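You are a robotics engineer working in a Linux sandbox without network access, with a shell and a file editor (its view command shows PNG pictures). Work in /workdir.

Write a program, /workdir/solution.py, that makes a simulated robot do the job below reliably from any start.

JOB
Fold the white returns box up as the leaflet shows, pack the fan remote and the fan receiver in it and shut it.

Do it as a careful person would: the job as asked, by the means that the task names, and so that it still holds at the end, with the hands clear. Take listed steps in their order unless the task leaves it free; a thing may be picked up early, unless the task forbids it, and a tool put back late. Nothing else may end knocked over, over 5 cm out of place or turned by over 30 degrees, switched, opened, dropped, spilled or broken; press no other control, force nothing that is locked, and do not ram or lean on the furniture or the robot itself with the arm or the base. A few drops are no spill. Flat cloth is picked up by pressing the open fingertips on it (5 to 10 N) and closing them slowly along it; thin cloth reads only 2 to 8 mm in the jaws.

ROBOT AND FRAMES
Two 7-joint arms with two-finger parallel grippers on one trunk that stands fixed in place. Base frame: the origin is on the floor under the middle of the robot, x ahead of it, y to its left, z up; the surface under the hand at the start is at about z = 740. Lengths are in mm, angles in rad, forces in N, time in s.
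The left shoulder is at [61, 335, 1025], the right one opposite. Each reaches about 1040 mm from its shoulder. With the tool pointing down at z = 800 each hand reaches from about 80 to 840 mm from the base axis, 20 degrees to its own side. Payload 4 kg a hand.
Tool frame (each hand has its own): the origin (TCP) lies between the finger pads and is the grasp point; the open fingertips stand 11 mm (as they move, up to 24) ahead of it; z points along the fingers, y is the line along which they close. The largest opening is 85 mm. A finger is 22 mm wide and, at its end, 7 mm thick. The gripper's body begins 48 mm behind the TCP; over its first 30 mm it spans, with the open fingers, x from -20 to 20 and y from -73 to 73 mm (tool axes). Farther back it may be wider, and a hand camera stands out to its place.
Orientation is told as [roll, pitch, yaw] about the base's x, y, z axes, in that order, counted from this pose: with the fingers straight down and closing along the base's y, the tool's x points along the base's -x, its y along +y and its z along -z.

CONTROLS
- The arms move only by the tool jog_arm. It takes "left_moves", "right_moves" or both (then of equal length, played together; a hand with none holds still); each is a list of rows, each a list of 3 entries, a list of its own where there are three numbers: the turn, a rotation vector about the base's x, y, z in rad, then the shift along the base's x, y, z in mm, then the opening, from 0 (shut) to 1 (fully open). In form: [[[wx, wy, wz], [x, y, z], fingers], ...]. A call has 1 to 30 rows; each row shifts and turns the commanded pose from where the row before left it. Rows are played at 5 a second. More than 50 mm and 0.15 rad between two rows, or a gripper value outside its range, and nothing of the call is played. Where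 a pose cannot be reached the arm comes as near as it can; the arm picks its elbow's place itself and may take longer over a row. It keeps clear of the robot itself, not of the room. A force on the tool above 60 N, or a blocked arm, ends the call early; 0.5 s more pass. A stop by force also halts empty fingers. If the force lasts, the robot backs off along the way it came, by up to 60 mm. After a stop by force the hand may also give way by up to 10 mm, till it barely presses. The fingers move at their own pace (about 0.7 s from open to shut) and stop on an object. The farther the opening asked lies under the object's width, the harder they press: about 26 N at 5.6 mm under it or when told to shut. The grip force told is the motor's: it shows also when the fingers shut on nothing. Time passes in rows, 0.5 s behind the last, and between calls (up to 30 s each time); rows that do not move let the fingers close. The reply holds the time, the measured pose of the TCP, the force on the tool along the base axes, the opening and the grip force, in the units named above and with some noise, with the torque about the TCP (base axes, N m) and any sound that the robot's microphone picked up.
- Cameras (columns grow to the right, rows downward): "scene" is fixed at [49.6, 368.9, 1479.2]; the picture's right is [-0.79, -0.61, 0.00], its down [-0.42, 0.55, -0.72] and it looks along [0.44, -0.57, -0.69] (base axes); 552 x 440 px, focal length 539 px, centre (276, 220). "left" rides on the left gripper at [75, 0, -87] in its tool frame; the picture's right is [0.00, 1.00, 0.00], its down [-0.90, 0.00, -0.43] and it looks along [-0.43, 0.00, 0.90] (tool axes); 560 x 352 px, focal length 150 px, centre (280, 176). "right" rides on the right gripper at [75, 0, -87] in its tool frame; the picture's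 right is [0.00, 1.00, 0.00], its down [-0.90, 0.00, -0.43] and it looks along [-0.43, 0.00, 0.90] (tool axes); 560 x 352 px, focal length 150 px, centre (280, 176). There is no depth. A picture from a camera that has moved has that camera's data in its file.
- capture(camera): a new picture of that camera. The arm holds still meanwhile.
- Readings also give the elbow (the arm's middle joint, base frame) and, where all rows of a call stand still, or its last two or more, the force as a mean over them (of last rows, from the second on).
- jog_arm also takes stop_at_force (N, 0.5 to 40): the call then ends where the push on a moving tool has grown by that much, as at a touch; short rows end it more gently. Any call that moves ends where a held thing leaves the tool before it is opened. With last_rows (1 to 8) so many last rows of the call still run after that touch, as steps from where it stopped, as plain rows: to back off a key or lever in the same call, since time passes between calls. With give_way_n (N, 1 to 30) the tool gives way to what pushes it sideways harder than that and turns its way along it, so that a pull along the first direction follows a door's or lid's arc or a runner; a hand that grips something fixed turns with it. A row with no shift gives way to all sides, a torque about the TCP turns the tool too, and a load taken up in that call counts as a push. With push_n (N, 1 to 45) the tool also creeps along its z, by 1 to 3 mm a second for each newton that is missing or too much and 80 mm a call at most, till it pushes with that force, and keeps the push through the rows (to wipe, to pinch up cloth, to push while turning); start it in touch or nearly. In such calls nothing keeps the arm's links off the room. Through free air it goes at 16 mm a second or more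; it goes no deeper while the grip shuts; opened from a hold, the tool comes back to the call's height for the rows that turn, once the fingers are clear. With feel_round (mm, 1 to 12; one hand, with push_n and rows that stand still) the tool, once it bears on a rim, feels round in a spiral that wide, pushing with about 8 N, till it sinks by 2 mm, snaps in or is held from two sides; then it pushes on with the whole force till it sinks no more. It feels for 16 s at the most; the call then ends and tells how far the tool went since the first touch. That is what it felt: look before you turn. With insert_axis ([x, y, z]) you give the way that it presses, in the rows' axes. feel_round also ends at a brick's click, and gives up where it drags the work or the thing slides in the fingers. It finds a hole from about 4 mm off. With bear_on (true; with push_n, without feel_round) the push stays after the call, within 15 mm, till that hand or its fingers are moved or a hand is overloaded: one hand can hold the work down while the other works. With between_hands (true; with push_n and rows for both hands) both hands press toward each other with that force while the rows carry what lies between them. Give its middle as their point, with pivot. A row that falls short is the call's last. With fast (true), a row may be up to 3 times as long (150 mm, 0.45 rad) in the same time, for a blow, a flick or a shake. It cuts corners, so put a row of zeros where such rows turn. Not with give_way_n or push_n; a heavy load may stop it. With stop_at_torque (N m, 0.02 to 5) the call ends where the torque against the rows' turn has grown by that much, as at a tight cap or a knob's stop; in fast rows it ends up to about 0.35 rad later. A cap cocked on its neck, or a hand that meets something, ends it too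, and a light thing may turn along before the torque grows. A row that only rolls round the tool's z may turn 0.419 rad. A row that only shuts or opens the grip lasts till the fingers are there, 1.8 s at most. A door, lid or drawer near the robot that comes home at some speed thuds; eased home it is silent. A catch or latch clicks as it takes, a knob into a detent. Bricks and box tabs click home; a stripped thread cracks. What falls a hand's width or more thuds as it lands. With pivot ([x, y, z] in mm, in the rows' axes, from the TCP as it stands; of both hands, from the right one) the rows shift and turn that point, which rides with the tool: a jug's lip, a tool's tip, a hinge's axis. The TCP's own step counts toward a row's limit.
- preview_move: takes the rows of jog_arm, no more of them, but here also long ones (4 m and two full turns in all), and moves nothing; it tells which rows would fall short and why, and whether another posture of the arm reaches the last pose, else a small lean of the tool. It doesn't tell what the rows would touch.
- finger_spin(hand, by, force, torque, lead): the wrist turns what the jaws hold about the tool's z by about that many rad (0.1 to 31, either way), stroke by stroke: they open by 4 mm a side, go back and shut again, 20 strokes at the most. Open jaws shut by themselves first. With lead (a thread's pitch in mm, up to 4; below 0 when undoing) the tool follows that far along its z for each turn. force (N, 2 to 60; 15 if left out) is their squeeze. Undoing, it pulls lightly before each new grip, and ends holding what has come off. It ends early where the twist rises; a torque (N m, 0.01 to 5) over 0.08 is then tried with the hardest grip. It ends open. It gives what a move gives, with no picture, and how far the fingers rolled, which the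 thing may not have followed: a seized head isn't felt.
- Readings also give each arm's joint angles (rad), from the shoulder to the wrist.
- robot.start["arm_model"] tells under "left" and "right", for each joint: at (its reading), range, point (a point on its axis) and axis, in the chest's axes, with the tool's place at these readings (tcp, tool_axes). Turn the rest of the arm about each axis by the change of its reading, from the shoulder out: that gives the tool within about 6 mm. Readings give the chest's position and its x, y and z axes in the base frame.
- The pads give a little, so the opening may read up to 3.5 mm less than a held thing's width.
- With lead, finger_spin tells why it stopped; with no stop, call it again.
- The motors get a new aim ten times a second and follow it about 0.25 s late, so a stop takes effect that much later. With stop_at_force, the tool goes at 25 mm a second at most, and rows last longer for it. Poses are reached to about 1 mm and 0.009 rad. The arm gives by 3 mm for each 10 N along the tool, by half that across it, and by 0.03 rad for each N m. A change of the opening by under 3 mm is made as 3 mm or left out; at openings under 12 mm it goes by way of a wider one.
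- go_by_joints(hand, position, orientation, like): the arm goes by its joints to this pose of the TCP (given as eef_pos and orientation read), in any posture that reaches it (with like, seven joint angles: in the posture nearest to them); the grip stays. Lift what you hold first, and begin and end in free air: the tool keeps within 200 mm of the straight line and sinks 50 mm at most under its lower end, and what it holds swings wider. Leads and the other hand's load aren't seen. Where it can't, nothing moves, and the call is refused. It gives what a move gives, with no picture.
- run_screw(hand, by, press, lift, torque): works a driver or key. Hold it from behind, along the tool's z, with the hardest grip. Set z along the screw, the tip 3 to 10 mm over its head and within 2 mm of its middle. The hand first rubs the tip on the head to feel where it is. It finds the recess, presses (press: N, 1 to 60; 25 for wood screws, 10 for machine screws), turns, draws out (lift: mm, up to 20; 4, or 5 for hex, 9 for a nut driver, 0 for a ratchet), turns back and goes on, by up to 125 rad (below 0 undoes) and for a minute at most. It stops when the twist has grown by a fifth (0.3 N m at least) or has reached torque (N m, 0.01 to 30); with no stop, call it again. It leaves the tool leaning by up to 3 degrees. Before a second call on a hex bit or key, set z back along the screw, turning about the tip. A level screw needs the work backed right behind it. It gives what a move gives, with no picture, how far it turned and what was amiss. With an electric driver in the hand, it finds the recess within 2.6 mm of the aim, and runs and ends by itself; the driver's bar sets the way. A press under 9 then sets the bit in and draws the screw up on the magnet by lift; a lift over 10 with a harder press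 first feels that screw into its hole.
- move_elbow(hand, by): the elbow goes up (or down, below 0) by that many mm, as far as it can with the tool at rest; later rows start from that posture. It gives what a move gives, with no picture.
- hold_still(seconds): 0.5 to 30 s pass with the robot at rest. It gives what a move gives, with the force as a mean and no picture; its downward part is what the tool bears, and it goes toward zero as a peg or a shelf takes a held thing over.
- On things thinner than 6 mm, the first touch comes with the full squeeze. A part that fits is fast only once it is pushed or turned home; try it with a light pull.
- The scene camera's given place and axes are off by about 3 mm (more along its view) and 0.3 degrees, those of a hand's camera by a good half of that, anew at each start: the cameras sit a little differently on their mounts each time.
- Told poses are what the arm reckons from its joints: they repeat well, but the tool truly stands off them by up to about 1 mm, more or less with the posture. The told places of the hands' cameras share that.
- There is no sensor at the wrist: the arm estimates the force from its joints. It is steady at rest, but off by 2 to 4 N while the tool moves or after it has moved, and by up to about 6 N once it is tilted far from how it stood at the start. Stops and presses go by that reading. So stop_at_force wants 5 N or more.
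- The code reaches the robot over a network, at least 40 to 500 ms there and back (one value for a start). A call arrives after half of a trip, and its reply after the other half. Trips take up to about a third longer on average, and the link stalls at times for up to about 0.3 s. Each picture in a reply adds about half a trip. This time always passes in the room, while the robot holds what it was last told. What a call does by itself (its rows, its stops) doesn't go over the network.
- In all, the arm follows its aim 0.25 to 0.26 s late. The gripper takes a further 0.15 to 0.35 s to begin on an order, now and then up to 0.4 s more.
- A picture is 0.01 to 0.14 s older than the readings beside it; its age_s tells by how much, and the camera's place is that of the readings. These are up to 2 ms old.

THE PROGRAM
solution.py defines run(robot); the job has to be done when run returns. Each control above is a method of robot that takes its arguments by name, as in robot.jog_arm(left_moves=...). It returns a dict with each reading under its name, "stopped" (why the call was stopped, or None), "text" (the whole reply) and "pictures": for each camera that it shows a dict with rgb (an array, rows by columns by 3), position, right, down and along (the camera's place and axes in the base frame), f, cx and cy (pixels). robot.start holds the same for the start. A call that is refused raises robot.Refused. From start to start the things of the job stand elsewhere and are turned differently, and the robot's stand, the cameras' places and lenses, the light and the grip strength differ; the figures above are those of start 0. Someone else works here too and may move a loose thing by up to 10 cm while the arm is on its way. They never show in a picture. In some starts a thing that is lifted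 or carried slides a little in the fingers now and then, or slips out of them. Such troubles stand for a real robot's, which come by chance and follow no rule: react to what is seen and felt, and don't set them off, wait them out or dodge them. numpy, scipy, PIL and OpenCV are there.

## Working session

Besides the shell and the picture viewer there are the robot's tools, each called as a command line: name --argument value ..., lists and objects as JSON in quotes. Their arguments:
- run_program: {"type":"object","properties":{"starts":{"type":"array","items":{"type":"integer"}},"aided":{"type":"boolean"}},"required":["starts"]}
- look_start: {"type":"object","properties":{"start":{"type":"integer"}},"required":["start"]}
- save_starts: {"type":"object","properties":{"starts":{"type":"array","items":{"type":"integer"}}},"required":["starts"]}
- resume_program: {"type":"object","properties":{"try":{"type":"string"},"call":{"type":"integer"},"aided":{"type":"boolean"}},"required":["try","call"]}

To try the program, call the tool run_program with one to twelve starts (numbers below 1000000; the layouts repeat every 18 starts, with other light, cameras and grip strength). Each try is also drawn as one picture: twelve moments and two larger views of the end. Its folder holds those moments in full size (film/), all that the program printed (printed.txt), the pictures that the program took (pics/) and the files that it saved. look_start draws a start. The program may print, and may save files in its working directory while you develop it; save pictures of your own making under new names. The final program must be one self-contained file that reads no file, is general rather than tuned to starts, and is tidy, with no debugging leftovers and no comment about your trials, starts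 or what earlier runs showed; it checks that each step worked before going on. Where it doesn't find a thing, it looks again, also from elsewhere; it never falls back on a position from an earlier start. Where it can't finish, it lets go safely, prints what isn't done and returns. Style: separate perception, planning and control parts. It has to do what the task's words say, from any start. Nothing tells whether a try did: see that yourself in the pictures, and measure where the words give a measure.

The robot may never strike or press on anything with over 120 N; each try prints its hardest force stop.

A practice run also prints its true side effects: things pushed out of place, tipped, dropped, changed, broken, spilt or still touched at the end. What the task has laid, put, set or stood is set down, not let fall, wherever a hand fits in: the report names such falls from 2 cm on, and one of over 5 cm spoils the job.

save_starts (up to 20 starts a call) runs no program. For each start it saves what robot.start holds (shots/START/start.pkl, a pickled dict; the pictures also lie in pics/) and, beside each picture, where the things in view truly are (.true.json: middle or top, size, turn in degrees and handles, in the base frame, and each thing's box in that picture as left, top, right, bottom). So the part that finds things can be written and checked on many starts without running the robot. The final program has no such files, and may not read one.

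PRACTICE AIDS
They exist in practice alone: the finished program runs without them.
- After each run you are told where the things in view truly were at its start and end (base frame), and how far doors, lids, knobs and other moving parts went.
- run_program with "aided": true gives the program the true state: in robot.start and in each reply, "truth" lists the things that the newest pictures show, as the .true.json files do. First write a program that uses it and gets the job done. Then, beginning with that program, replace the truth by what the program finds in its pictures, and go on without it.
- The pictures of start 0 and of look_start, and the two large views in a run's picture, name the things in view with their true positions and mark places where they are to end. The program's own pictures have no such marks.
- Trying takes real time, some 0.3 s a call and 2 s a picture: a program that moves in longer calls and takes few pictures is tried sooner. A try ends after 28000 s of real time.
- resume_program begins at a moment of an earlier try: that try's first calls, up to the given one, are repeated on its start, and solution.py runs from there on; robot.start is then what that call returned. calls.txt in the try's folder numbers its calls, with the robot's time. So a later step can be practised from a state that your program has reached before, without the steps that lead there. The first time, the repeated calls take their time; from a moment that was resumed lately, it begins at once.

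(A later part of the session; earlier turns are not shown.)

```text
truly, at the end (base frame, mm): white returns box middle [478.0, 11.0, 741.0], turned -179.0 degrees; white returns box wall top middle [477.0, 84.0, 795.0], turned to 85.6 degrees (shut 90.0, open 0.0); white returns box front wall middle [477.0, 87.0, 768.0], turned to 89.5 degrees (shut 90.0, open 0.0); white returns box lid flap middle [477.0, 76.0, 773.0], turned to 88.0 degrees (shut 90.0, open 0.0); white returns box inner wall middle [477.0, 80.0, 769.0], turned to 93.6 degrees (shut 90.0, open 0.0); white returns box back wall middle [479.0, -67.0, 768.0], turned to 88.0 degrees (shut 90.0, open 0.0); white returns box left front ear middle [534.0, 85.0, 768.0], turned to 89.6 degrees (shut 90.0, open 0.0); white returns box lid middle [478.0, 4.0, 795.0], turned to 91.8 degrees (shut 90.0, open 0.0); white returns box right lid wing middle [396.0, 6.0, 774.0], turned to 90.0 degrees (shut 90.0, open 0.0); white returns box right side middle [391.0, 9.0, 768.0], turned to 89.3 degrees (shut 90.0, open 0.0); white returns box left lid wing middle [560.0, 8.0, 774.0], turned to 90.2 degrees (shut 90.0, open 0.0); white returns box left side middle [565.0, 12.0, 768.0], turned to 89.3 degrees (shut 90.0, open 0.0); box leaflet middle [869.0, -224.0, 873.0], turned -83.0 degrees
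truly, parts that move: white returns box lid turns from 90 (shut) to 0 (open) degrees: 0 at the start, 0 to 91.8 on the way, 91.8 at the end; white returns box back wall turns from 90 (shut) to 0 (open) degrees: -0 at the start, -0 to 90.5 on the way, 88 at the end; white returns box left lid wing turns from 90 (shut) to 0 (open) degrees: 0 at the start, 0 to 165.6 on the way, 90.2 at the end; white returns box right lid wing turns from 90 (shut) to 0 (open) degrees: 0 at the start, 0 to 165.1 on the way, 90 at the end; white returns box left back ear turns from 90 (shut) to 0 (open) degrees: 0 at the start, -10.9 to 172 on the way, 89.5 at the end; white returns box right back ear turns from 90 (shut) to 0 (open) degrees: 0 at the start, -12.6 to 172 on the way, 89.5 at the end; white returns box lid flap turns from 90 (shut) to 0 (open) degrees: 0 at the start, 0 to 105.1 on the way, 88 at the end; white returns box left side turns from 90 (shut) to 0 (open) degrees: -0 at the start, -0 to 139.9 on the way, 89.3 at the end
The box is folded, packed and shut.

start 138: the program ran to its end; ended at 480 s after 224 calls; force stops 0; side effects: none; picture: runs/054_start138/film.png
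truly, at the start (base frame, mm): white returns box middle [418.0, -147.0, 741.0], turned -167.0 degrees; fan remote middle [609.0, 110.0, 748.0], turned 41.0 degrees; white returns box inside top [418.0, -149.0, 743.0], turned -167.0 degrees; fan receiver middle [407.0, 244.0, 749.0], turned -124.0 degrees; white returns box left back ear middle [551.0, -222.0, 741.0], turned to 0.0 degrees (shut 90.0, open 0.0); white returns box left lid wing middle [563.0, -324.0, 741.0], turned to 0.0 degrees (shut 90.0, open 0.0); box leaflet middle [736.0, -259.0, 873.0], turned -106.0 degrees; white returns box back wall middle [441.0, -248.0, 741.0], turned to -0.0 degrees (shut 90.0, open 0.0); white returns box lid middle [463.0, -344.0, 741.0], turned to 0.0 degrees (shut 90.0, open 0.0); white returns box left side middle [528.0, -122.0, 741.0], turned to -0.0 degrees (shut 90.0, open 0.0); white returns box lid flap middle [484.0, -435.0, 741.0], turned to 0.0 degrees (shut 90.0, open 0.0); white returns box right lid wing middle [364.0, -370.0, 741.0], turned to 0.0 degrees (shut 90.0, open 0.0); white returns box right back ear middle [331.0, -273.0, 741.0], turned to 0.0 degrees (shut 90.0, open 0.0); white returns box right side middle [307.0, -173.0, 741.0], turned to -0.0 degrees (shut 90.0, open 0.0); white returns box left front ear middle [505.0, -22.0, 741.0], turned to -0.0 degrees (shut 90.0, open 0.0); white returns box front wall middle [394.0, -47.0, 741.0], turned to -0.0 degrees (shut 90.0, open 0.0)
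truly, at the end (base frame, mm): white returns box wall top middle [437.0, 87.0, 795.0], turned to 85.4 degrees (shut 90.0, open 0.0); white returns box front wall middle [437.0, 90.0, 768.0], turned to 89.5 degrees (shut 90.0, open 0.0); white returns box lid flap middle [437.0, 78.0, 773.0], turned to 87.8 degrees (shut 90.0, open 0.0); white returns box inner wall middle [437.0, 83.0, 769.0], turned to 93.8 degrees (shut 90.0, open 0.0); white returns box back wall middle [441.0, -64.0, 768.0], turned to 87.9 degrees (shut 90.0, open 0.0); white returns box lid middle [439.0, 6.0, 795.0], turned to 92.0 degrees (shut 90.0, open 0.0); white returns box right lid wing middle [357.0, 7.0, 774.0], turned to 89.9 degrees (shut 90.0, open 0.0); white returns box right side middle [352.0, 11.0, 768.0], turned to 89.3 degrees (shut 90.0, open 0.0); white returns box left lid wing middle [521.0, 12.0, 774.0], turned to 89.5 degrees (shut 90.0, open 0.0); white returns box left side middle [525.0, 16.0, 768.0], turned to 89.3 degrees (shut 90.0, open 0.0); box leaflet middle [736.0, -259.0, 873.0], turned -106.0 degrees
truly, parts that move: white returns box left back ear turns from 90 (shut) to 0 (open) degrees: 0 at the start, -10.8 to 172 on the way, 89.5 at the end; white returns box left lid wing turns from 90 (shut) to 0 (open) degrees: 0 at the start, 0 to 164.8 on the way, 89.5 at the end; white returns box back wall turns from 90 (shut) to 0 (open) degrees: -0 at the start, -0 to 90.5 on the way, 87.9 at the end; white returns box lid turns from 90 (shut) to 0 (open) degrees: 0 at the start, -0.3 to 92 on the way, 92 at the end; white returns box left side turns from 90 (shut) to 0 (open) degrees: -0 at the start, -0 to 139.9 on the way, 89.3 at the end; white returns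 box lid flap turns from 90 (shut) to 0 (open) degrees: 0 at the start, 0 to 105.5 on the way, 87.8 at the end; white returns box right lid wing turns from 90 (shut) to 0 (open) degrees: 0 at the start, 0 to 165.6 on the way, 89.9 at the end; white returns box right back ear turns from 90 (shut) to 0 (open) degrees: 0 at the start, -12 to 172 on the way, 89.5 at the end
The box is folded, packed and shut.

start 139: the program ran to its end; ended at 595 s after 252 calls; force stops 0; side effects: none; picture: runs/054_start139/film.png
truly, at the start (base frame, mm): white returns box middle [430.0, -179.0, 741.0], turned -171.0 degrees; fan remote middle [478.0, 54.0, 748.0], turned -88.0 degrees; white returns box inside top [431.0, -181.0, 743.0], turned -171.0 degrees; fan receiver middle [676.0, 151.0, 749.0], turned -62.0 degrees; white returns box back wall middle [447.0, -281.0, 741.0], turned to -0.0 degrees (shut 90.0, open 0.0); white returns box lid middle [462.0, -378.0, 741.0], turned to 0.0 degrees (shut 90.0, open 0.0); white returns box left back ear middle [558.0, -263.0, 741.0], turned to 0.0 degrees (shut 90.0, open 0.0); white returns box right back ear middle [335.0, -299.0, 741.0], turned to 0.0 degrees (shut 90.0, open 0.0); white returns box left lid wing middle [564.0, -365.0, 741.0], turned to 0.0 degrees (shut 90.0, open 0.0); white returns box right lid wing middle [362.0, -398.0, 741.0], turned to 0.0 degrees (shut 90.0, open 0.0); white returns box left side middle [542.0, -161.0, 741.0], turned to -0.0 degrees (shut 90.0, open 0.0); white returns box right side middle [319.0, -197.0, 741.0], turned to -0.0 degrees (shut 90.0, open 0.0); white returns box lid flap middle [477.0, -470.0, 741.0], turned to 0.0 degrees (shut 90.0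, open 0.0); white returns box front wall middle [414.0, -77.0, 741.0], turned to -0.0 degrees (shut 90.0, open 0.0); white returns box left front ear middle [526.0, -60.0, 741.0], turned to -0.0 degrees (shut 90.0, open 0.0); white returns box right front ear middle [303.0, -96.0, 741.0], turned to -0.0 degrees (shut 90.0, open 0.0)
truly, at the end (base frame, mm): white returns box wall top middle [447.0, 83.0, 795.0], turned to 84.6 degrees (shut 90.0, open 0.0); white returns box front wall middle [447.0, 87.0, 768.0], turned to 89.5 degrees (shut 90.0, open 0.0); white returns box lid flap middle [447.0, 75.0, 772.0], turned to 87.3 degrees (shut 90.0, open 0.0); white returns box inner wall middle [447.0, 80.0, 769.0], turned to 94.6 degrees (shut 90.0, open 0.0); white returns box back wall middle [455.0, -68.0, 768.0], turned to 87.6 degrees (shut 90.0, open 0.0); white returns box lid middle [451.0, 3.0, 794.0], turned to 92.4 degrees (shut 90.0, open 0.0); white returns box right lid wing middle [369.0, 2.0, 774.0], turned to 90.3 degrees (shut 90.0, open 0.0); white returns box right side middle [364.0, 5.0, 768.0], turned to 89.3 degrees (shut 90.0, open 0.0); white returns box left lid wing middle [533.0, 10.0, 774.0], turned to 89.3 degrees (shut 90.0, open 0.0); white returns box left side middle [537.0, 14.0, 768.0], turned to 89.3 degrees (shut 90.0, open 0.0); box leaflet middle [775.0, -159.0, 873.0], turned -105.0 degrees
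truly, parts that move: white returns box back wall turns from 90 (shut) to 0 (open) degrees: -0 at the start, -0 to 90.5 on the way, 87.6 at the end; white returns box lid turns from 90 (shut) to 0 (open) degrees: 0 at the start, -0.3 to 92.4 on the way, 92.4 at the end; white returns box left back ear turns from 90 (shut) to 0 (open) degrees: 0 at the start, -11.2 to 172 on the way, 89.4 at the end; white returns box right back ear turns from 90 (shut) to 0 (open) degrees: 0 at the start, -11.6 to 172 on the way, 89.4 at the end; white returns box left lid wing turns from 90 (shut) to 0 (open) degrees: 0 at the start, 0 to 162.7 on the way, 89.3 at the end; white returns box right lid wing turns from 90 (shut) to 0 (open) degrees: 0 at the start, 0 to 165.2 on the way, 90.3 at the end; white returns box left side turns from 90 (shut) to 0 (open) degrees: -0 at the start, -0 to 140.1 on the way, 89.3 at the end; white returns box right side turns from 90 (shut) to 0 (open) degrees: -0 at the start, -0 to 140.2 on the way, 89.3 at the end
The box is folded, packed and shut.

start 140: the program ran to its end; ended at 512 s after 243 calls; force stops 0; side effects: none; picture: runs/054_start140/film.png
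truly, at the start (base frame, mm): white returns box middle [397.0, -150.0, 741.0], turned 150.0 degrees; fan remote middle [424.0, 126.0, 748.0], turned 82.0 degrees; white returns box inside top [396.0, -152.0, 743.0], turned 150.0 degrees; fan receiver middle [392.0, 251.0, 749.0], turned 134.0 degrees; white returns box left back ear middle [443.0, -296.0, 741.0], turned to 0.0 degrees (shut 90.0, open 0.0); white returns box left lid wing middle [383.0, -379.0, 741.0], turned to 0.0 degrees (shut 90.0, open 0.0); white returns box left side middle [495.0, -207.0, 741.0], turned to -0.0 degrees (shut 90.0, open 0.0); white returns box back wall middle [345.0, -240.0, 741.0], turned to -0.0 degrees (shut 90.0, open 0.0); white returns box lid middle [296.0, -324.0, 741.0], turned to 0.0 degrees (shut 90.0, open 0.0); box leaflet middle [717.0, -151.0, 873.0], turned -75.0 degrees; white returns box left front ear middle [546.0, -118.0, 741.0], turned to -0.0 degrees (shut 90.0, open 0.0); white returns box inner wall middle [479.0, -10.0, 741.0], turned to -0.0 degrees (shut 90.0, open 0.0); white returns box lid flap middle [249.0, -405.0, 741.0], turned to 0.0 degrees (shut 90.0, open 0.0); white returns box right front ear middle [351.0, -5.0, 741.0], turned to -0.0 degrees (shut 90.0, open 0.0); white returns box wall top middle [464.0, -35.0, 741.0], turned to -0.0 degrees (shut 90.0, open 0.0); white returns box front wall middle [449.0, -61.0, 741.0], turned to -0.0 degrees (shut 90.0, open 0.0)
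truly, at the end (base frame, mm): white returns box wall top middle [406.0, 83.0, 795.0], turned to 84.0 degrees (shut 90.0, open 0.0); white returns box front wall middle [406.0, 87.0, 768.0], turned to 89.5 degrees (shut 90.0, open 0.0); white returns box lid flap middle [406.0, 75.0, 773.0], turned to 87.4 degrees (shut 90.0, open 0.0); white returns box inner wall middle [406.0, 79.0, 769.0], turned to 95.1 degrees (shut 90.0, open 0.0); white returns box back wall middle [411.0, -68.0, 768.0], turned to 87.6 degrees (shut 90.0, open 0.0); white returns box lid middle [408.0, 3.0, 795.0], turned to 92.3 degrees (shut 90.0, open 0.0); white returns box right lid wing middle [326.0, 3.0, 774.0], turned to 90.2 degrees (shut 90.0, open 0.0); white returns box right side middle [321.0, 7.0, 768.0], turned to 89.3 degrees (shut 90.0, open 0.0); white returns box left lid wing middle [490.0, 9.0, 774.0], turned to 89.2 degrees (shut 90.0, open 0.0); white returns box left side middle [495.0, 13.0, 768.0], turned to 89.3 degrees (shut 90.0, open 0.0); box leaflet middle [717.0, -151.0, 873.0], turned -75.0 degrees
truly, parts that move: white returns box left back ear turns from 90 (shut) to 0 (open) degrees: 0 at the start, -12.1 to 172 on the way, 89.5 at the end; white returns box left lid wing turns from 90 (shut) to 0 (open) degrees: 0 at the start, 0 to 164.6 on the way, 89.2 at the end; white returns box left side turns from 90 (shut) to 0 (open) degrees: -0 at the start, -0 to 140.5 on the way, 89.3 at the end; white returns box back wall turns from 90 (shut) to 0 (open) degrees: -0 at the start, -0 to 90.5 on the way, 87.6 at the end; white returns box lid turns from 90 (shut) to 0 (open) degrees: 0 at the start, 0 to 92.3 on the way, 92.3 at the end; white returns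 box left front ear turns from 90 (shut) to 0 (open) degrees: -0 at the start, -12.2 to 172 on the way, 89.6 at the end; white returns box inner wall turns from 90 (shut) to 0 (open) degrees: -0 at the start, -0 to 123.6 on the way, 95.1 at the end; white returns box lid flap turns from 90 (shut) to 0 (open) degrees: 0 at the start, 0 to 105 on the way, 87.4 at the end
The box is folded, packed and shut.

start 141: the program ran to its end; ended at 510 s after 222 calls; force stops 0; side effects: none; picture: runs/054_start141/film.png
truly, at the start (base frame, mm): white returns box middle [444.0, -216.0, 741.0], turned 169.0 degrees; fan remote middle [494.0, 137.0, 748.0], turned -179.0 degrees; white returns box inside top [443.0, -218.0, 743.0], turned 169.0 degrees; fan receiver middle [610.0, 168.0, 749.0], turned 23.0 degrees; white returns box left back ear middle [535.0, -338.0, 741.0], turned to 0.0 degrees (shut 90.0, open 0.0); white returns box left side middle [555.0, -237.0, 741.0], turned to -0.0 degrees (shut 90.0, open 0.0); white returns box back wall middle [424.0, -318.0, 741.0], turned to -0.0 degrees (shut 90.0, open 0.0); white returns box left lid wing middle [506.0, -436.0, 741.0], turned to 0.0 degrees (shut 90.0, open 0.0); box leaflet middle [744.0, -220.0, 873.0], turned -78.0 degrees; white returns box lid middle [406.0, -414.0, 741.0], turned to 0.0 degrees (shut 90.0, open 0.0); white returns box left front ear middle [574.0, -137.0, 741.0], turned to -0.0 degrees (shut 90.0, open 0.0); white returns box front wall middle [463.0, -115.0, 741.0], turned to -0.0 degrees (shut 90.0, open 0.0); white returns box right back ear middle [313.0, -296.0, 741.0], turned to 0.0 degrees (shut 90.0, open 0.0); white returns box lid flap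 middle [388.0, -506.0, 741.0], turned to 0.0 degrees (shut 90.0, open 0.0); white returns box right lid wing middle [305.0, -398.0, 741.0], turned to 0.0 degrees (shut 90.0, open 0.0); white returns box right side middle [333.0, -195.0, 741.0], turned to -0.0 degrees (shut 90.0, open 0.0)
truly, at the end (base frame, mm): white returns box wall top middle [429.0, 89.0, 795.0], turned to 83.5 degrees (shut 90.0, open 0.0); white returns box front wall middle [428.0, 92.0, 768.0], turned to 89.5 degrees (shut 90.0, open 0.0); white returns box lid flap middle [429.0, 81.0, 773.0], turned to 87.5 degrees (shut 90.0, open 0.0); white returns box inner wall middle [429.0, 85.0, 769.0], turned to 95.7 degrees (shut 90.0, open 0.0); white returns box back wall middle [434.0, -62.0, 768.0], turned to 87.6 degrees (shut 90.0, open 0.0); white returns box lid middle [432.0, 9.0, 795.0], turned to 92.2 degrees (shut 90.0, open 0.0); white returns box right lid wing middle [350.0, 9.0, 774.0], turned to 90.2 degrees (shut 90.0, open 0.0); white returns box right side middle [344.0, 13.0, 768.0], turned to 89.3 degrees (shut 90.0, open 0.0); white returns box left lid wing middle [513.0, 15.0, 774.0], turned to 89.7 degrees (shut 90.0, open 0.0); white returns box left side middle [518.0, 19.0, 768.0], turned to 89.3 degrees (shut 90.0, open 0.0); box leaflet middle [744.0, -220.0, 873.0], turned -78.0 degrees
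truly, parts that move: white returns box left back ear turns from 90 (shut) to 0 (open) degrees: 0 at the start, -10.6 to 172 on the way, 89.4 at the end; white returns box left side turns from 90 (shut) to 0 (open) degrees: -0 at the start, -0 to 139.8 on the way, 89.3 at the end; white returns box back wall turns from 90 (shut) to 0 (open) degrees: -0 at the start, -0 to 90.5 on the way, 87.6 at the end; white returns box left lid wing turns from 90 (shut) to 0 (open) degrees: 0 at the start, 0 to 164.4 on the way, 89.7 at the end; white returns box lid turns from 90 (shut) to 0 (open) degrees: 0 at the start, 0 to 92.2 on the way, 92.2 at the end; white returns box left front ear turns from 90 (shut) to 0 (open) degrees: -0 at the start, -10.7 to 172 on the way, 89.6 at the end; white returns box front wall turns from 90 (shut) to 0 (open) degrees: -0 at the start, -0 to 90.6 on the way, 89.5 at the end; white returns box right back ear turns from 90 (shut) to 0 (open) degrees: 0 at the start, -11.6 to 172 on the way, 89.4 at the end
The box is folded, packed and shut.

start 142: the program ran to its end; ended at 507 s after 244 calls; force stops 0; side effects: none; picture: runs/054_start142/film.png
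truly, at the start (base frame, mm): white returns box middle [421.0, -76.0, 741.0], turned 164.0 degrees; fan remote middle [515.0, 131.0, 748.0], turned -104.0 degrees; white returns box inside top [421.0, -77.0, 743.0], turned 164.0 degrees; fan receiver middle [423.0, 253.0, 749.0], turned 15.0 degrees; white returns box left back ear middle [501.0, -206.0, 741.0], turned to 0.0 degrees (shut 90.0, open 0.0); white returns box left side middle [530.0, -108.0, 741.0], turned to -0.0 degrees (shut 90.0, open 0.0); white returns box back wall middle [392.0, -175.0, 741.0], turned to -0.0 degrees (shut 90.0, open 0.0); white returns box left lid wing middle [462.0, -301.0, 741.0], turned to 0.0 degrees (shut 90.0, open 0.0); white returns box left front ear middle [559.0, -9.0, 741.0], turned to -0.0 degrees (shut 90.0, open 0.0); white returns box lid middle [365.0, -269.0, 741.0], turned to -0.0 degrees (shut 90.0, open 0.0); white returns box front wall middle [450.0, 23.0, 741.0], turned to -0.0 degrees (shut 90.0, open 0.0); white returns box wall top middle [459.0, 52.0, 741.0], turned to -0.0 degrees (shut 90.0, open 0.0); white returns box right back ear middle [284.0, -142.0, 741.0], turned to 0.0 degrees (shut 90.0, open 0.0); white returns box right side middle [313.0, -44.0, 741.0], turned to -0.0 degrees (shut 90.0, open 0.0); white returns box inner wall middle [467.0, 80.0, 741.0], turned to -0.0 degrees (shut 90.0, open 0.0); white returns box lid flap middle [338.0, -359.0, 741.0], turned to 0.0 degrees (shut 90.0, open 0.0)
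truly, at the end (base frame, mm): white returns box wall top middle [478.0, 80.0, 795.0], turned to 84.0 degrees (shut 90.0, open 0.0); white returns box front wall middle [478.0, 83.0, 768.0], turned to 89.5 degrees (shut 90.0, open 0.0); white returns box lid flap middle [478.0, 71.0, 773.0], turned to 87.5 degrees (shut 90.0, open 0.0); white returns box inner wall middle [478.0, 76.0, 769.0], turned to 95.1 degrees (shut 90.0, open 0.0); white returns box back wall middle [479.0, -72.0, 768.0], turned to 87.6 degrees (shut 90.0, open 0.0); white returns box lid middle [479.0, -1.0, 795.0], turned to 92.2 degrees (shut 90.0, open 0.0); white returns box right lid wing middle [396.0, 2.0, 774.0], turned to 89.0 degrees (shut 90.0, open 0.0); white returns box right side middle [392.0, 5.0, 768.0], turned to 89.3 degrees (shut 90.0, open 0.0); white returns box left lid wing middle [561.0, 3.0, 774.0], turned to 88.9 degrees (shut 90.0, open 0.0); white returns box left side middle [566.0, 7.0, 768.0], turned to 89.3 degrees (shut 90.0, open 0.0); box leaflet middle [849.0, -189.0, 873.0], turned -85.0 degrees
truly, parts that move: white returns box left back ear turns from 90 (shut) to 0 (open) degrees: 0 at the start, -8.1 to 172 on the way, 89.6 at the end; white returns box left side turns from 90 (shut) to 0 (open) degrees: -0 at the start, -0 to 138.6 on the way, 89.3 at the end; white returns box back wall turns from 90 (shut) to 0 (open) degrees: -0 at the start, -0 to 90.5 on the way, 87.6 at the end; white returns box left lid wing turns from 90 (shut) to 0 (open) degrees: 0 at the start, 0 to 164.3 on the way, 88.9 at the end; white returns box left front ear turns from 90 (shut) to 0 (open) degrees: -0 at the start, -8.1 to 172 on the way, 89.6 at the end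; white returns box lid turns from 90 (shut) to 0 (open) degrees: -0 at the start, -0 to 92.2 on the way, 92.2 at the end; white returns box front wall turns from 90 (shut) to 0 (open) degrees: -0 at the start, -0 to 91.6 on the way, 89.5 at the end; white returns box wall top turns from 90 (shut) to 0 (open) degrees: -0 at the start, -0.1 to 85.2 on the way, 84 at the end
The box is folded, packed and shut.

start 143: the program ran to its end; ended at 509 s after 233 calls; force stops 0; side effects: none; picture: runs/054_start143/film.png
truly, at the start (base frame, mm): white returns box middle [487.0, -76.0, 741.0], turned 122.0 degrees; fan remote middle [471.0, 224.0, 748.0], turned 179.0 degrees; white returns box inside top [486.0, -76.0, 743.0], turned 122.0 degrees; fan receiver middle [586.0, 247.0, 749.0], turned -79.0 degrees; white returns box left side middle [546.0, -172.0, 741.0], turned to -0.0 degrees (shut 90.0, open 0.0); white returns box left back ear middle [459.0, -226.0, 741.0], turned to 0.0 degrees (shut 90.0, open 0.0); white returns box left front ear middle [634.0, -118.0, 741.0], turned to -0.0 degrees (shut 90.0, open 0.0); white returns box back wall middle [399.0, -130.0, 741.0], turned to -0.0 degrees (shut 90.0, open 0.0); white returns box front wall middle [575.0, -21.0, 741.0], turned to -0.0 degrees (shut 90.0, open 0.0); white returns box wall top middle [601.0, -6.0, 741.0], turned to -0.0 degrees (shut 90.0, open 0.0); white returns box inner wall middle [626.0, 10.0, 741.0], turned to -0.0 degrees (shut 90.0, open 0.0); white returns box right front ear middle [515.0, 74.0, 741.0], turned to -0.0 degrees (shut 90.0, open 0.0); white returns box right side middle [428.0, 21.0, 741.0], turned to 0.0 degrees (shut 90.0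, open 0.0); white returns box left lid wing middle [366.0, -270.0, 741.0], turned to 0.0 degrees (shut 90.0, open 0.0); white returns box right back ear middle [341.0, -33.0, 741.0], turned to 0.0 degrees (shut 90.0, open 0.0); white returns box lid middle [316.0, -181.0, 741.0], turned to -0.0 degrees (shut 90.0, open 0.0)
truly, at the end (base frame, mm): white returns box middle [483.0, 13.0, 741.0], turned 180.0 degrees; white returns box wall top middle [483.0, 86.0, 795.0], turned to 85.1 degrees (shut 90.0, open 0.0); white returns box front wall middle [483.0, 89.0, 768.0], turned to 89.5 degrees (shut 90.0, open 0.0); white returns box lid flap middle [483.0, 78.0, 774.0], turned to 87.7 degrees (shut 90.0, open 0.0); white returns box inner wall middle [483.0, 82.0, 769.0], turned to 94.1 degrees (shut 90.0, open 0.0); white returns box back wall middle [483.0, -65.0, 768.0], turned to 87.6 degrees (shut 90.0, open 0.0); white returns box left front ear middle [541.0, 86.0, 768.0], turned to 89.6 degrees (shut 90.0, open 0.0); white returns box lid middle [483.0, 5.0, 795.0], turned to 92.0 degrees (shut 90.0, open 0.0); white returns box right lid wing middle [401.0, 9.0, 775.0], turned to 89.7 degrees (shut 90.0, open 0.0); white returns box right side middle [396.0, 13.0, 768.0], turned to 89.2 degrees (shut 90.0, open 0.0); white returns box left lid wing middle [565.0, 9.0, 775.0], turned to 89.4 degrees (shut 90.0, open 0.0); white returns box left side middle [570.0, 12.0, 768.0], turned to 89.2 degrees (shut 90.0, open 0.0); box leaflet middle [811.0, -249.0, 873.0], turned -103.0 degrees
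truly, parts that move: white returns box left side turns from 90 (shut) to 0 (open) degrees: -0 at the start, -0 to 138.8 on the way, 89.2 at the end; white returns box left back ear turns from 90 (shut) to 0 (open) degrees: 0 at the start, -8.7 to 172 on the way, 89.4 at the end; white returns box left front ear turns from 90 (shut) to 0 (open) degrees: -0 at the start, -8.7 to 172 on the way, 89.6 at the end; white returns box back wall turns from 90 (shut) to 0 (open) degrees: -0 at the start, -0 to 90.5 on the way, 87.6 at the end; white returns box front wall turns from 90 (shut) to 0 (open) degrees: -0 at the start, -0 to 91 on the way, 89.5 at the end; white returns box wall top turns from 90 (shut) to 0 (open) degrees: -0 at the start, -0.1 to 86.3 on the way, 85.1 at the end; white returns box inner wall turns from 90 (shut) to 0 (open) degrees: -0 at the start, -0 to 120.1 on the way, 94.1 at the end; white returns box right front ear turns from 90 (shut) to 0 (open) degrees: -0 at the start, -10.1 to 172 on the way, 89.6 at the end
The box is folded, packed and shut.
```

```bash
cd /workdir && md5sum solution.py final_053.py && ls runs | tail -20 && ls runs/054_start128 runs/054_start128/pics && cat runs/054_start128/printed.txt
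```

```text
7ff688cbc129f6982502d83b034fdd95  solution.py
7ff688cbc129f6982502d83b034fdd95  final_053.py
053_start114
053_start115
053_start116
053_start117
053_start118
053_start119
053_start125
053_start126
054_start127
054_start128
054_start129
054_start130
054_start132
054_start134
054_start138
054_start139
054_start140
054_start141
054_start142
054_start143
runs/054_start128:
calls.txt
film
film.png
pics
printed.txt
solution.py

runs/054_start128/pics:
000_left.json
000_left.png
000_right.json
000_right.png
000_scene.json
000_scene.png
003_left.json
003_left.png
004_right.json
004_right.png
007_left.json
007_left.png
009_left.json
009_left.png
021_left.json
021_left.png
023_left.json
023_left.png
026_left.json
026_left.png
037_left.json
037_left.png
040_right.json
040_right.png
049_right.json
049_right.png
051_right.json
051_right.png
056_right.json
056_right.png
069_right.json
069_right.png
081_right.json
081_right.png
087_right.json
087_right.png
093_right.json
093_right.png
097_left.json
097_left.png
101_left.json
101_left.png
107_left.json
107_left.png
113_left.json
113_left.png
119_left.json
119_left.png
125_left.json
125_left.png
137_left.json
137_left.png
162_left.json
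162_left.png
185_left.json
185_left.png
210_left.json
210_left.png
233_left.json
233_left.png
255_left.json
255_left.png
280_left.json
280_left.png
Could not roll the inner wall over and lock it: it did not come out right.
Not done: roll the inner wall over and lock it; fold up the back wall; fold in the far wing; fold in the near wing; fold in the flap; pack the fan receiver; pack the fan remote; shut the lid.
```

```bash
cd /workdir && cat src/e_job.py
```

```text
# ======================================================================================
# The job
# ======================================================================================

ATTEMPTS = 6
LOCKED = {"front wall": 90, "wall top": 86, "inner wall": 94, "far side": 89, "near side": 89}


class Scene:
    """What is known of the bench. The methods move a camera to where it can see, and look."""

    def __init__(self, arms):
        self.arms = arms
        self.pictures = {hand: [arms.robot.start["pictures"][hand]] for hand in HANDS}
        self.calibrations = {}
        self.box = self.clutter = None
        self.items = {}
        self.fallen = set()
        self.outcomes = []

    def picture(self, hand):
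        return self.arms.robot.capture(camera=hand)["pictures"][hand]

    def view(self, hand):
        return View(self.picture(hand), self.arms.reading, self.calibrations[hand])

    def survey(self, attempt):
        """Calibrates the cameras, then finds the blank, the items and whatever else is on the bench."""
        self.arms.turn_cameras_ahead(survey_poses(attempt))
        views = []
        for hand in HANDS:
            self.pictures[hand].append(self.picture(hand))
            self.calibrations[hand] = calibrate(self.pictures[hand], self.arms.reading, hand)
            if self.calibrations[hand] is None:
                raise StepFailed(f"the {hand} camera does not see its fingers")
            views.append(View(self.pictures[hand][-1], self.arms.reading, self.calibrations[hand]))
        self.box = self.box or find_blank(views)
        self.items = {kind: self.items.get(kind) or find_item(views, kind) for kind in ITEMS}
        if not (self.box and all(self.items.values())):
            raise StepFailed("not everything is to be seen")
        self.clutter = find_clutter(views, self.box.outlines() + [item.corners() for item in self.items.values()])

    def expect(self, *outcomes):
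        """Names the angles that creases may have at the next look, the likeliest outcome first."""
        self.outcomes = outcomes

    def look_at_box(self, hand, v):
        """Measures the box's place and the creases that are expected to have changed; returns the view."""
        guesses = [self.box.folded(outcome) for outcome in (*self.outcomes, {})]
        creases = list(self.outcomes[0]) if self.outcomes else []
        for pose in box_viewpoints(hand, self.box.frame, v):
            self.arms.go({hand: pose})
            view = self.view(hand)
            box = find_box(view, guesses, creases)
            if box:
                self.box, self.outcomes = box, []
                return view
        raise StepFailed("the box is not to be seen")

    def look_at_item(self, kind):
        """The item, measured from close by. If it is not where it was, it is looked for from elsewhere."""
        for attempt in range(len(SURVEY_SHIFTS)):
            expected = self.items[kind].place
            self.arms.go({"left": item_viewpoint(expected)}, height=110)
            item = self.spot(kind)
            if not item:
                self.arms.go({"left": survey_poses(attempt)["left"]})
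                self.spot(kind)
            elif item.place.distance(expected) < 60:
                return item
        raise StepFailed(f"the {kind.name} is not to be seen")

    def spot(self, kind):
        """The item as the left camera sees it from where it is, or None."""
        item = find_item([self.view("left")], kind, self.box.frame if kind in self.fallen else None)
        self.items[kind] = item or self.items[kind]
        return item

    def points_of_others(self, kind):
        return np.vstack([item.covered_points() for other, item in self.items.items() if other != kind])


class Job:
    """The steps of the job. Each one looks, acts, and looks again; it returns whether it has worked."""

    def __init__(self, robot):
        self.arms = Arms(robot)
        self.scene = Scene(self.arms)
        self.work = self.pinned = None

    @property
    def frame(self):
        return self.scene.box.frame

    @property
    def angles(self):
        return self.scene.box.angles

    def steps(self):
        return [
            ("find the blank, the leaflet and the things to pack", self.survey),
            ("clear the work place", self.clear_work_place),
            ("lay the blank ready", self.lay_ready),
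            *[(f"fold up the {flank} side", self.side, flank) for flank in FLANKS],
            *[(f"fold in the {flank} {end} ear", self.ear, flank, end) for end in ENDS for flank in FLANKS],
            *[(f"stand the {flank} side upright", self.upright, flank) for flank in FLANKS],
            ("fold up the front wall", self.front_wall),
            ("roll the inner wall over and lock it", self.inner_wall),
            ("fold up the back wall", self.back_wall),
            *[(f"fold in the {flank} wing", self.wing, flank) for flank in FLANKS],
            ("fold in the flap", self.flap),
            *[(f"pack the {kind.name}", self.pack, kind) for kind in ITEMS],
            ("shut the lid", self.shut),
        ]

    def carry_out(self, step, *arguments):
        """Runs a step till it has worked. After a mishap the hands first get clear of the work."""
        reason = "it did not come out right"
        for attempt in range(ATTEMPTS):
            try:
                if step(attempt, *arguments):
                    return
            except StepFailed as failure:
                reason = str(failure)
                self.let_go()
        raise GaveUp(reason)

    def let_go(self):
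        """Frees the jaws and lifts the working hand off first, while the other still holds the card."""
        for hand in sorted(HANDS, key=lambda hand: bool(self.pinned) and hand == self.pinned[0]):
            opening = self.arms.measured(hand).opening
            with suppress(StepFailed):
                if 3 < opening < FULL_OPENING - 3:
                    self.arms.set_opening(hand, min(opening + 10, FULL_OPENING))
            with suppress(StepFailed):
                self.arms.lift([hand], 150)
        self.note_pin(None)

    def note_pin(self, pinned):
        self.pinned = pinned
        if self.scene.box:
            self.scene.box = replace(self.scene.box, lid_down=bool(pinned) and pinned[1] > HALF_DEPTH)

    def unpin(self):
        if self.pinned:
            self.arms.lift([self.pinned[0]], 130 if self.scene.box.lid_down else 100)
            self.note_pin(None)

    def pin(self, hand, v, lean, look_from):
        """Has one hand hold the card down at v, while the other one looks from over look_from."""
        if self.pinned == (hand, v):
            return
        self.unpin()
        self.scene.look_at_box(OTHER[hand], look_from)
        if not is_near(self.frame, self.work, 35, 10):
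            self.slide_to_work_place(slide_spots(self.scene.box, self.work))
            raise StepFailed("the box does not stay at the work place")
        before = self.frame
        pin_card(self.arms, hand, before, v, lean)
        self.note_pin((hand, v))
        self.scene.look_at_box(OTHER[hand], look_from)
        if not is_near(self.frame, before, 12, 5):
            raise StepFailed("the box moved before it was held")

    # ---------------------------------------------------------------- getting ready

    def survey(self, attempt):
        self.scene.survey(attempt)
        self.work = work_frame(self.scene.clutter)
        return True

    def clear_work_place(self, attempt):
        items = self.scene.items

        def in_the_way():
            return [kind for kind in ITEMS if is_in_the_way(items[kind], self.work)]

        for kind in sorted(in_the_way(), key=lambda kind: -items[kind].place.y):
            item = self.scene.look_at_item(kind)
            obstacles = np.vstack([self.scene.clutter, self.scene.points_of_others(kind)])
            self.move_item(kind, parking_transfer(item, obstacles, self.work))
            self.scene.look_at_item(kind)
        return not in_the_way()

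    def move_item(self, kind, transfer):
        self.arms.go({"left": transfer.hover}, height=80)
        item = self.scene.spot(kind)
        if not (item and is_near(item.place, transfer.item.place, 8, 10, period=180)):
            raise StepFailed(f"the {kind.name} does not stay where it was seen")
        pick_up(self.arms, transfer)
        self.scene.items[kind] = item.at(transfer.goal)
        try:
            carry(self.arms, transfer)
        except StepFailed:
            self.scene.fallen.add(kind)
            raise

    def lay_ready(self, attempt):
        self.scene.look_at_box("right", 100)
        self.slide_to_work_place(slide_spots(self.scene.box, self.work))
        return is_near(self.frame, self.work, 12, 3.5)

    def slide_to_work_place(self, spots):
        slide_card(self.arms, slide_tracks(self.frame, self.work, spots))
        self.scene.box = replace(self.scene.box, frame=self.work)
        self.arms.go({"left": fingertip(self.work, "left", (0, -150, 130), 15)})
        self.scene.look_at_box("right", 110)

    # ---------------------------------------------------------------- folding

    def side(self, attempt, flank):
        name = f"{flank} side"
        self.pin("left", -45, 25, 110)
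        self.scene.expect({name: 83})
        fold_side(self.arms, self.frame, FLANKS[flank], 8 + 4 * attempt, flat=self.angles[name] < 15)
        self.scene.look_at_box("right", 110)
        return self.angles[name] > 72

    def ear(self, attempt, flank, end):
        name, sv = f"{flank} {end} ear", ENDS[end]
        hand = "right" if end == "back" else "left"
        self.pin(OTHER[hand], -45 * sv, 25, 110 * sv)
        self.scene.expect({name: 89, f"{flank} side": 68})
        fold_ear(self.arms, hand, self.frame, FLANKS[flank], sv, 3 * attempt)
        self.scene.look_at_box(hand, 110 * sv)
        return self.angles[name] > 78

    def upright(self, attempt, flank):
        name = f"{flank} side"
        self.pin("right", 45, 25, -110)
        self.scene.expect({name: 83})
        straighten_side(self.arms, self.frame, FLANKS[flank], 4 + 3 * attempt, 2 * attempt)
        self.scene.look_at_box("left", -110)
        return self.angles[name] > 78

    def front_wall(self, attempt):
        self.pin("right", 45, 25, -110)
        self.scene.expect({"front wall": 45, "inner wall": 54}, {"front wall": 0, "inner wall": 26})
        raise_front_wall(self.arms, self.frame, flat=self.angles["front wall"] + self.angles["inner wall"] < 12)
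        self.scene.look_at_box("left", -110)
        return self.angles["front wall"] > 25

    def inner_wall(self, attempt):
        self.pin("right", 45, 25, -110)
        self.scene.expect(LOCKED, {"front wall": 51, "wall top": 39, "inner wall": 72})
        roll_inner_wall(self.arms, self.frame)
        lock_front_wall(self.arms, self.frame)
        self.scene.look_at_box("left", -110)
        stands = self.angles["front wall"] > 80
        if stands:
            self.scene.box = self.scene.box.folded(LOCKED)
        return stands and (self.arms.clicks >= TABS or attempt > 0)

    def back_wall(self, attempt):
        self.pin("left", 10, 15, 200)
        self.scene.expect({"back wall": 22, "flap": 16})
        raise_back_wall(self.arms, self.frame)
        self.scene.look_at_box("right", 260)
        return self.angles["back wall"] > 12

    def wing(self, attempt, flank):
        name = f"{flank} wing"
        self.pin("left", 155, 28, 270)
        self.scene.expect({name: 90})
        fold_wing(self.arms, self.frame, FLANKS[flank], 1 + 4 * attempt, flat=self.angles[name] < 15)
        self.scene.look_at_box("right", 270)
        return self.angles[name] > 85

    def flap(self, attempt):
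        self.pin("left", 155, 28, 270)
        self.scene.expect({"flap": 53})
        fold_flap(self.arms, self.frame, 112 + 10 * attempt)
        self.scene.look_at_box("right", 270)
        return self.angles["flap"] > 42

    # ---------------------------------------------------------------- packing and shutting

    def pack(self, attempt, kind):
        if self.pinned or attempt:
            self.arms.go({"right": fingertip(self.frame, "right", (0, 340, 170), 15)})
            self.unpin()
            self.scene.expect({"back wall": 25})
            self.scene.look_at_box("left", 0)
        for other in ITEMS:
            if attempt and other != kind:
                self.scene.look_at_item(other)
        item = self.scene.look_at_item(kind)
        if self.is_packed(kind):
            return True
        if item.stands_on_side and is_over_floor(item.place, self.frame):
            lay_flat(self.arms, item, self.frame)
            return False
        berth = free_berth(item, self.frame, self.scene.points_of_others(kind))
        if not berth:
            raise StepFailed("there is no room for it in the box")
        if crowds_the_box(item.place, self.frame):
            self.work = self.frame.at(0, 50)
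            self.slide_to_work_place({"left": (0, berth[1])})
            return False
        self.move_item(kind, packing_transfer(item, self.frame, berth))
        self.scene.look_at_box("left", 0)
        self.scene.look_at_item(kind)
        return self.is_packed(kind)

    def is_packed(self, kind):
        """Whether the item lies well in the box and leaves room for those that come after it."""
        item, later = self.scene.items[kind], ITEMS[ITEMS.index(kind) + 1:]
        leaves_room = all(free_berth(other, self.frame, item.covered_points()) for other in later)
        return leaves_room and lies_inside(item, self.frame)

    def shut(self, attempt):
        if self.scene.outcomes:
            self.scene.look_at_box("left", -140)
        closing = Closing(self.arms, self.frame)
        self.scene.expect(*({"back wall": wall, "lid": lid, "flap": flap}
                            for wall, lid, flap in ((88, 92, 88), (87, 78, 92), (75, 70, 55), (45, 45, 55))))
        closing.bring_over()
        closing.tuck_flap()
        closing.press_shut(8 + 4 * attempt)
        closing.let_go()
        self.arms.wait(3)
        view = self.scene.look_at_box("left", -140)
        return self.scene.box.lid_rise < 6 and self.angles["flap"] > 60 and not shows_contents(view, self.frame)


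def run(robot):
    job = Job(robot)
    steps = job.steps()
    for index, (name, *step) in enumerate(steps):
        try:
            job.carry_out(*step)
        except Exception as failure:
            job.let_go()
            print(f"Could not {name}: {failure}.")
            print("Not done: " + "; ".join(name for name, *_ in steps[index:]) + ".")
            return
    print("The box is folded, packed and shut.")
```

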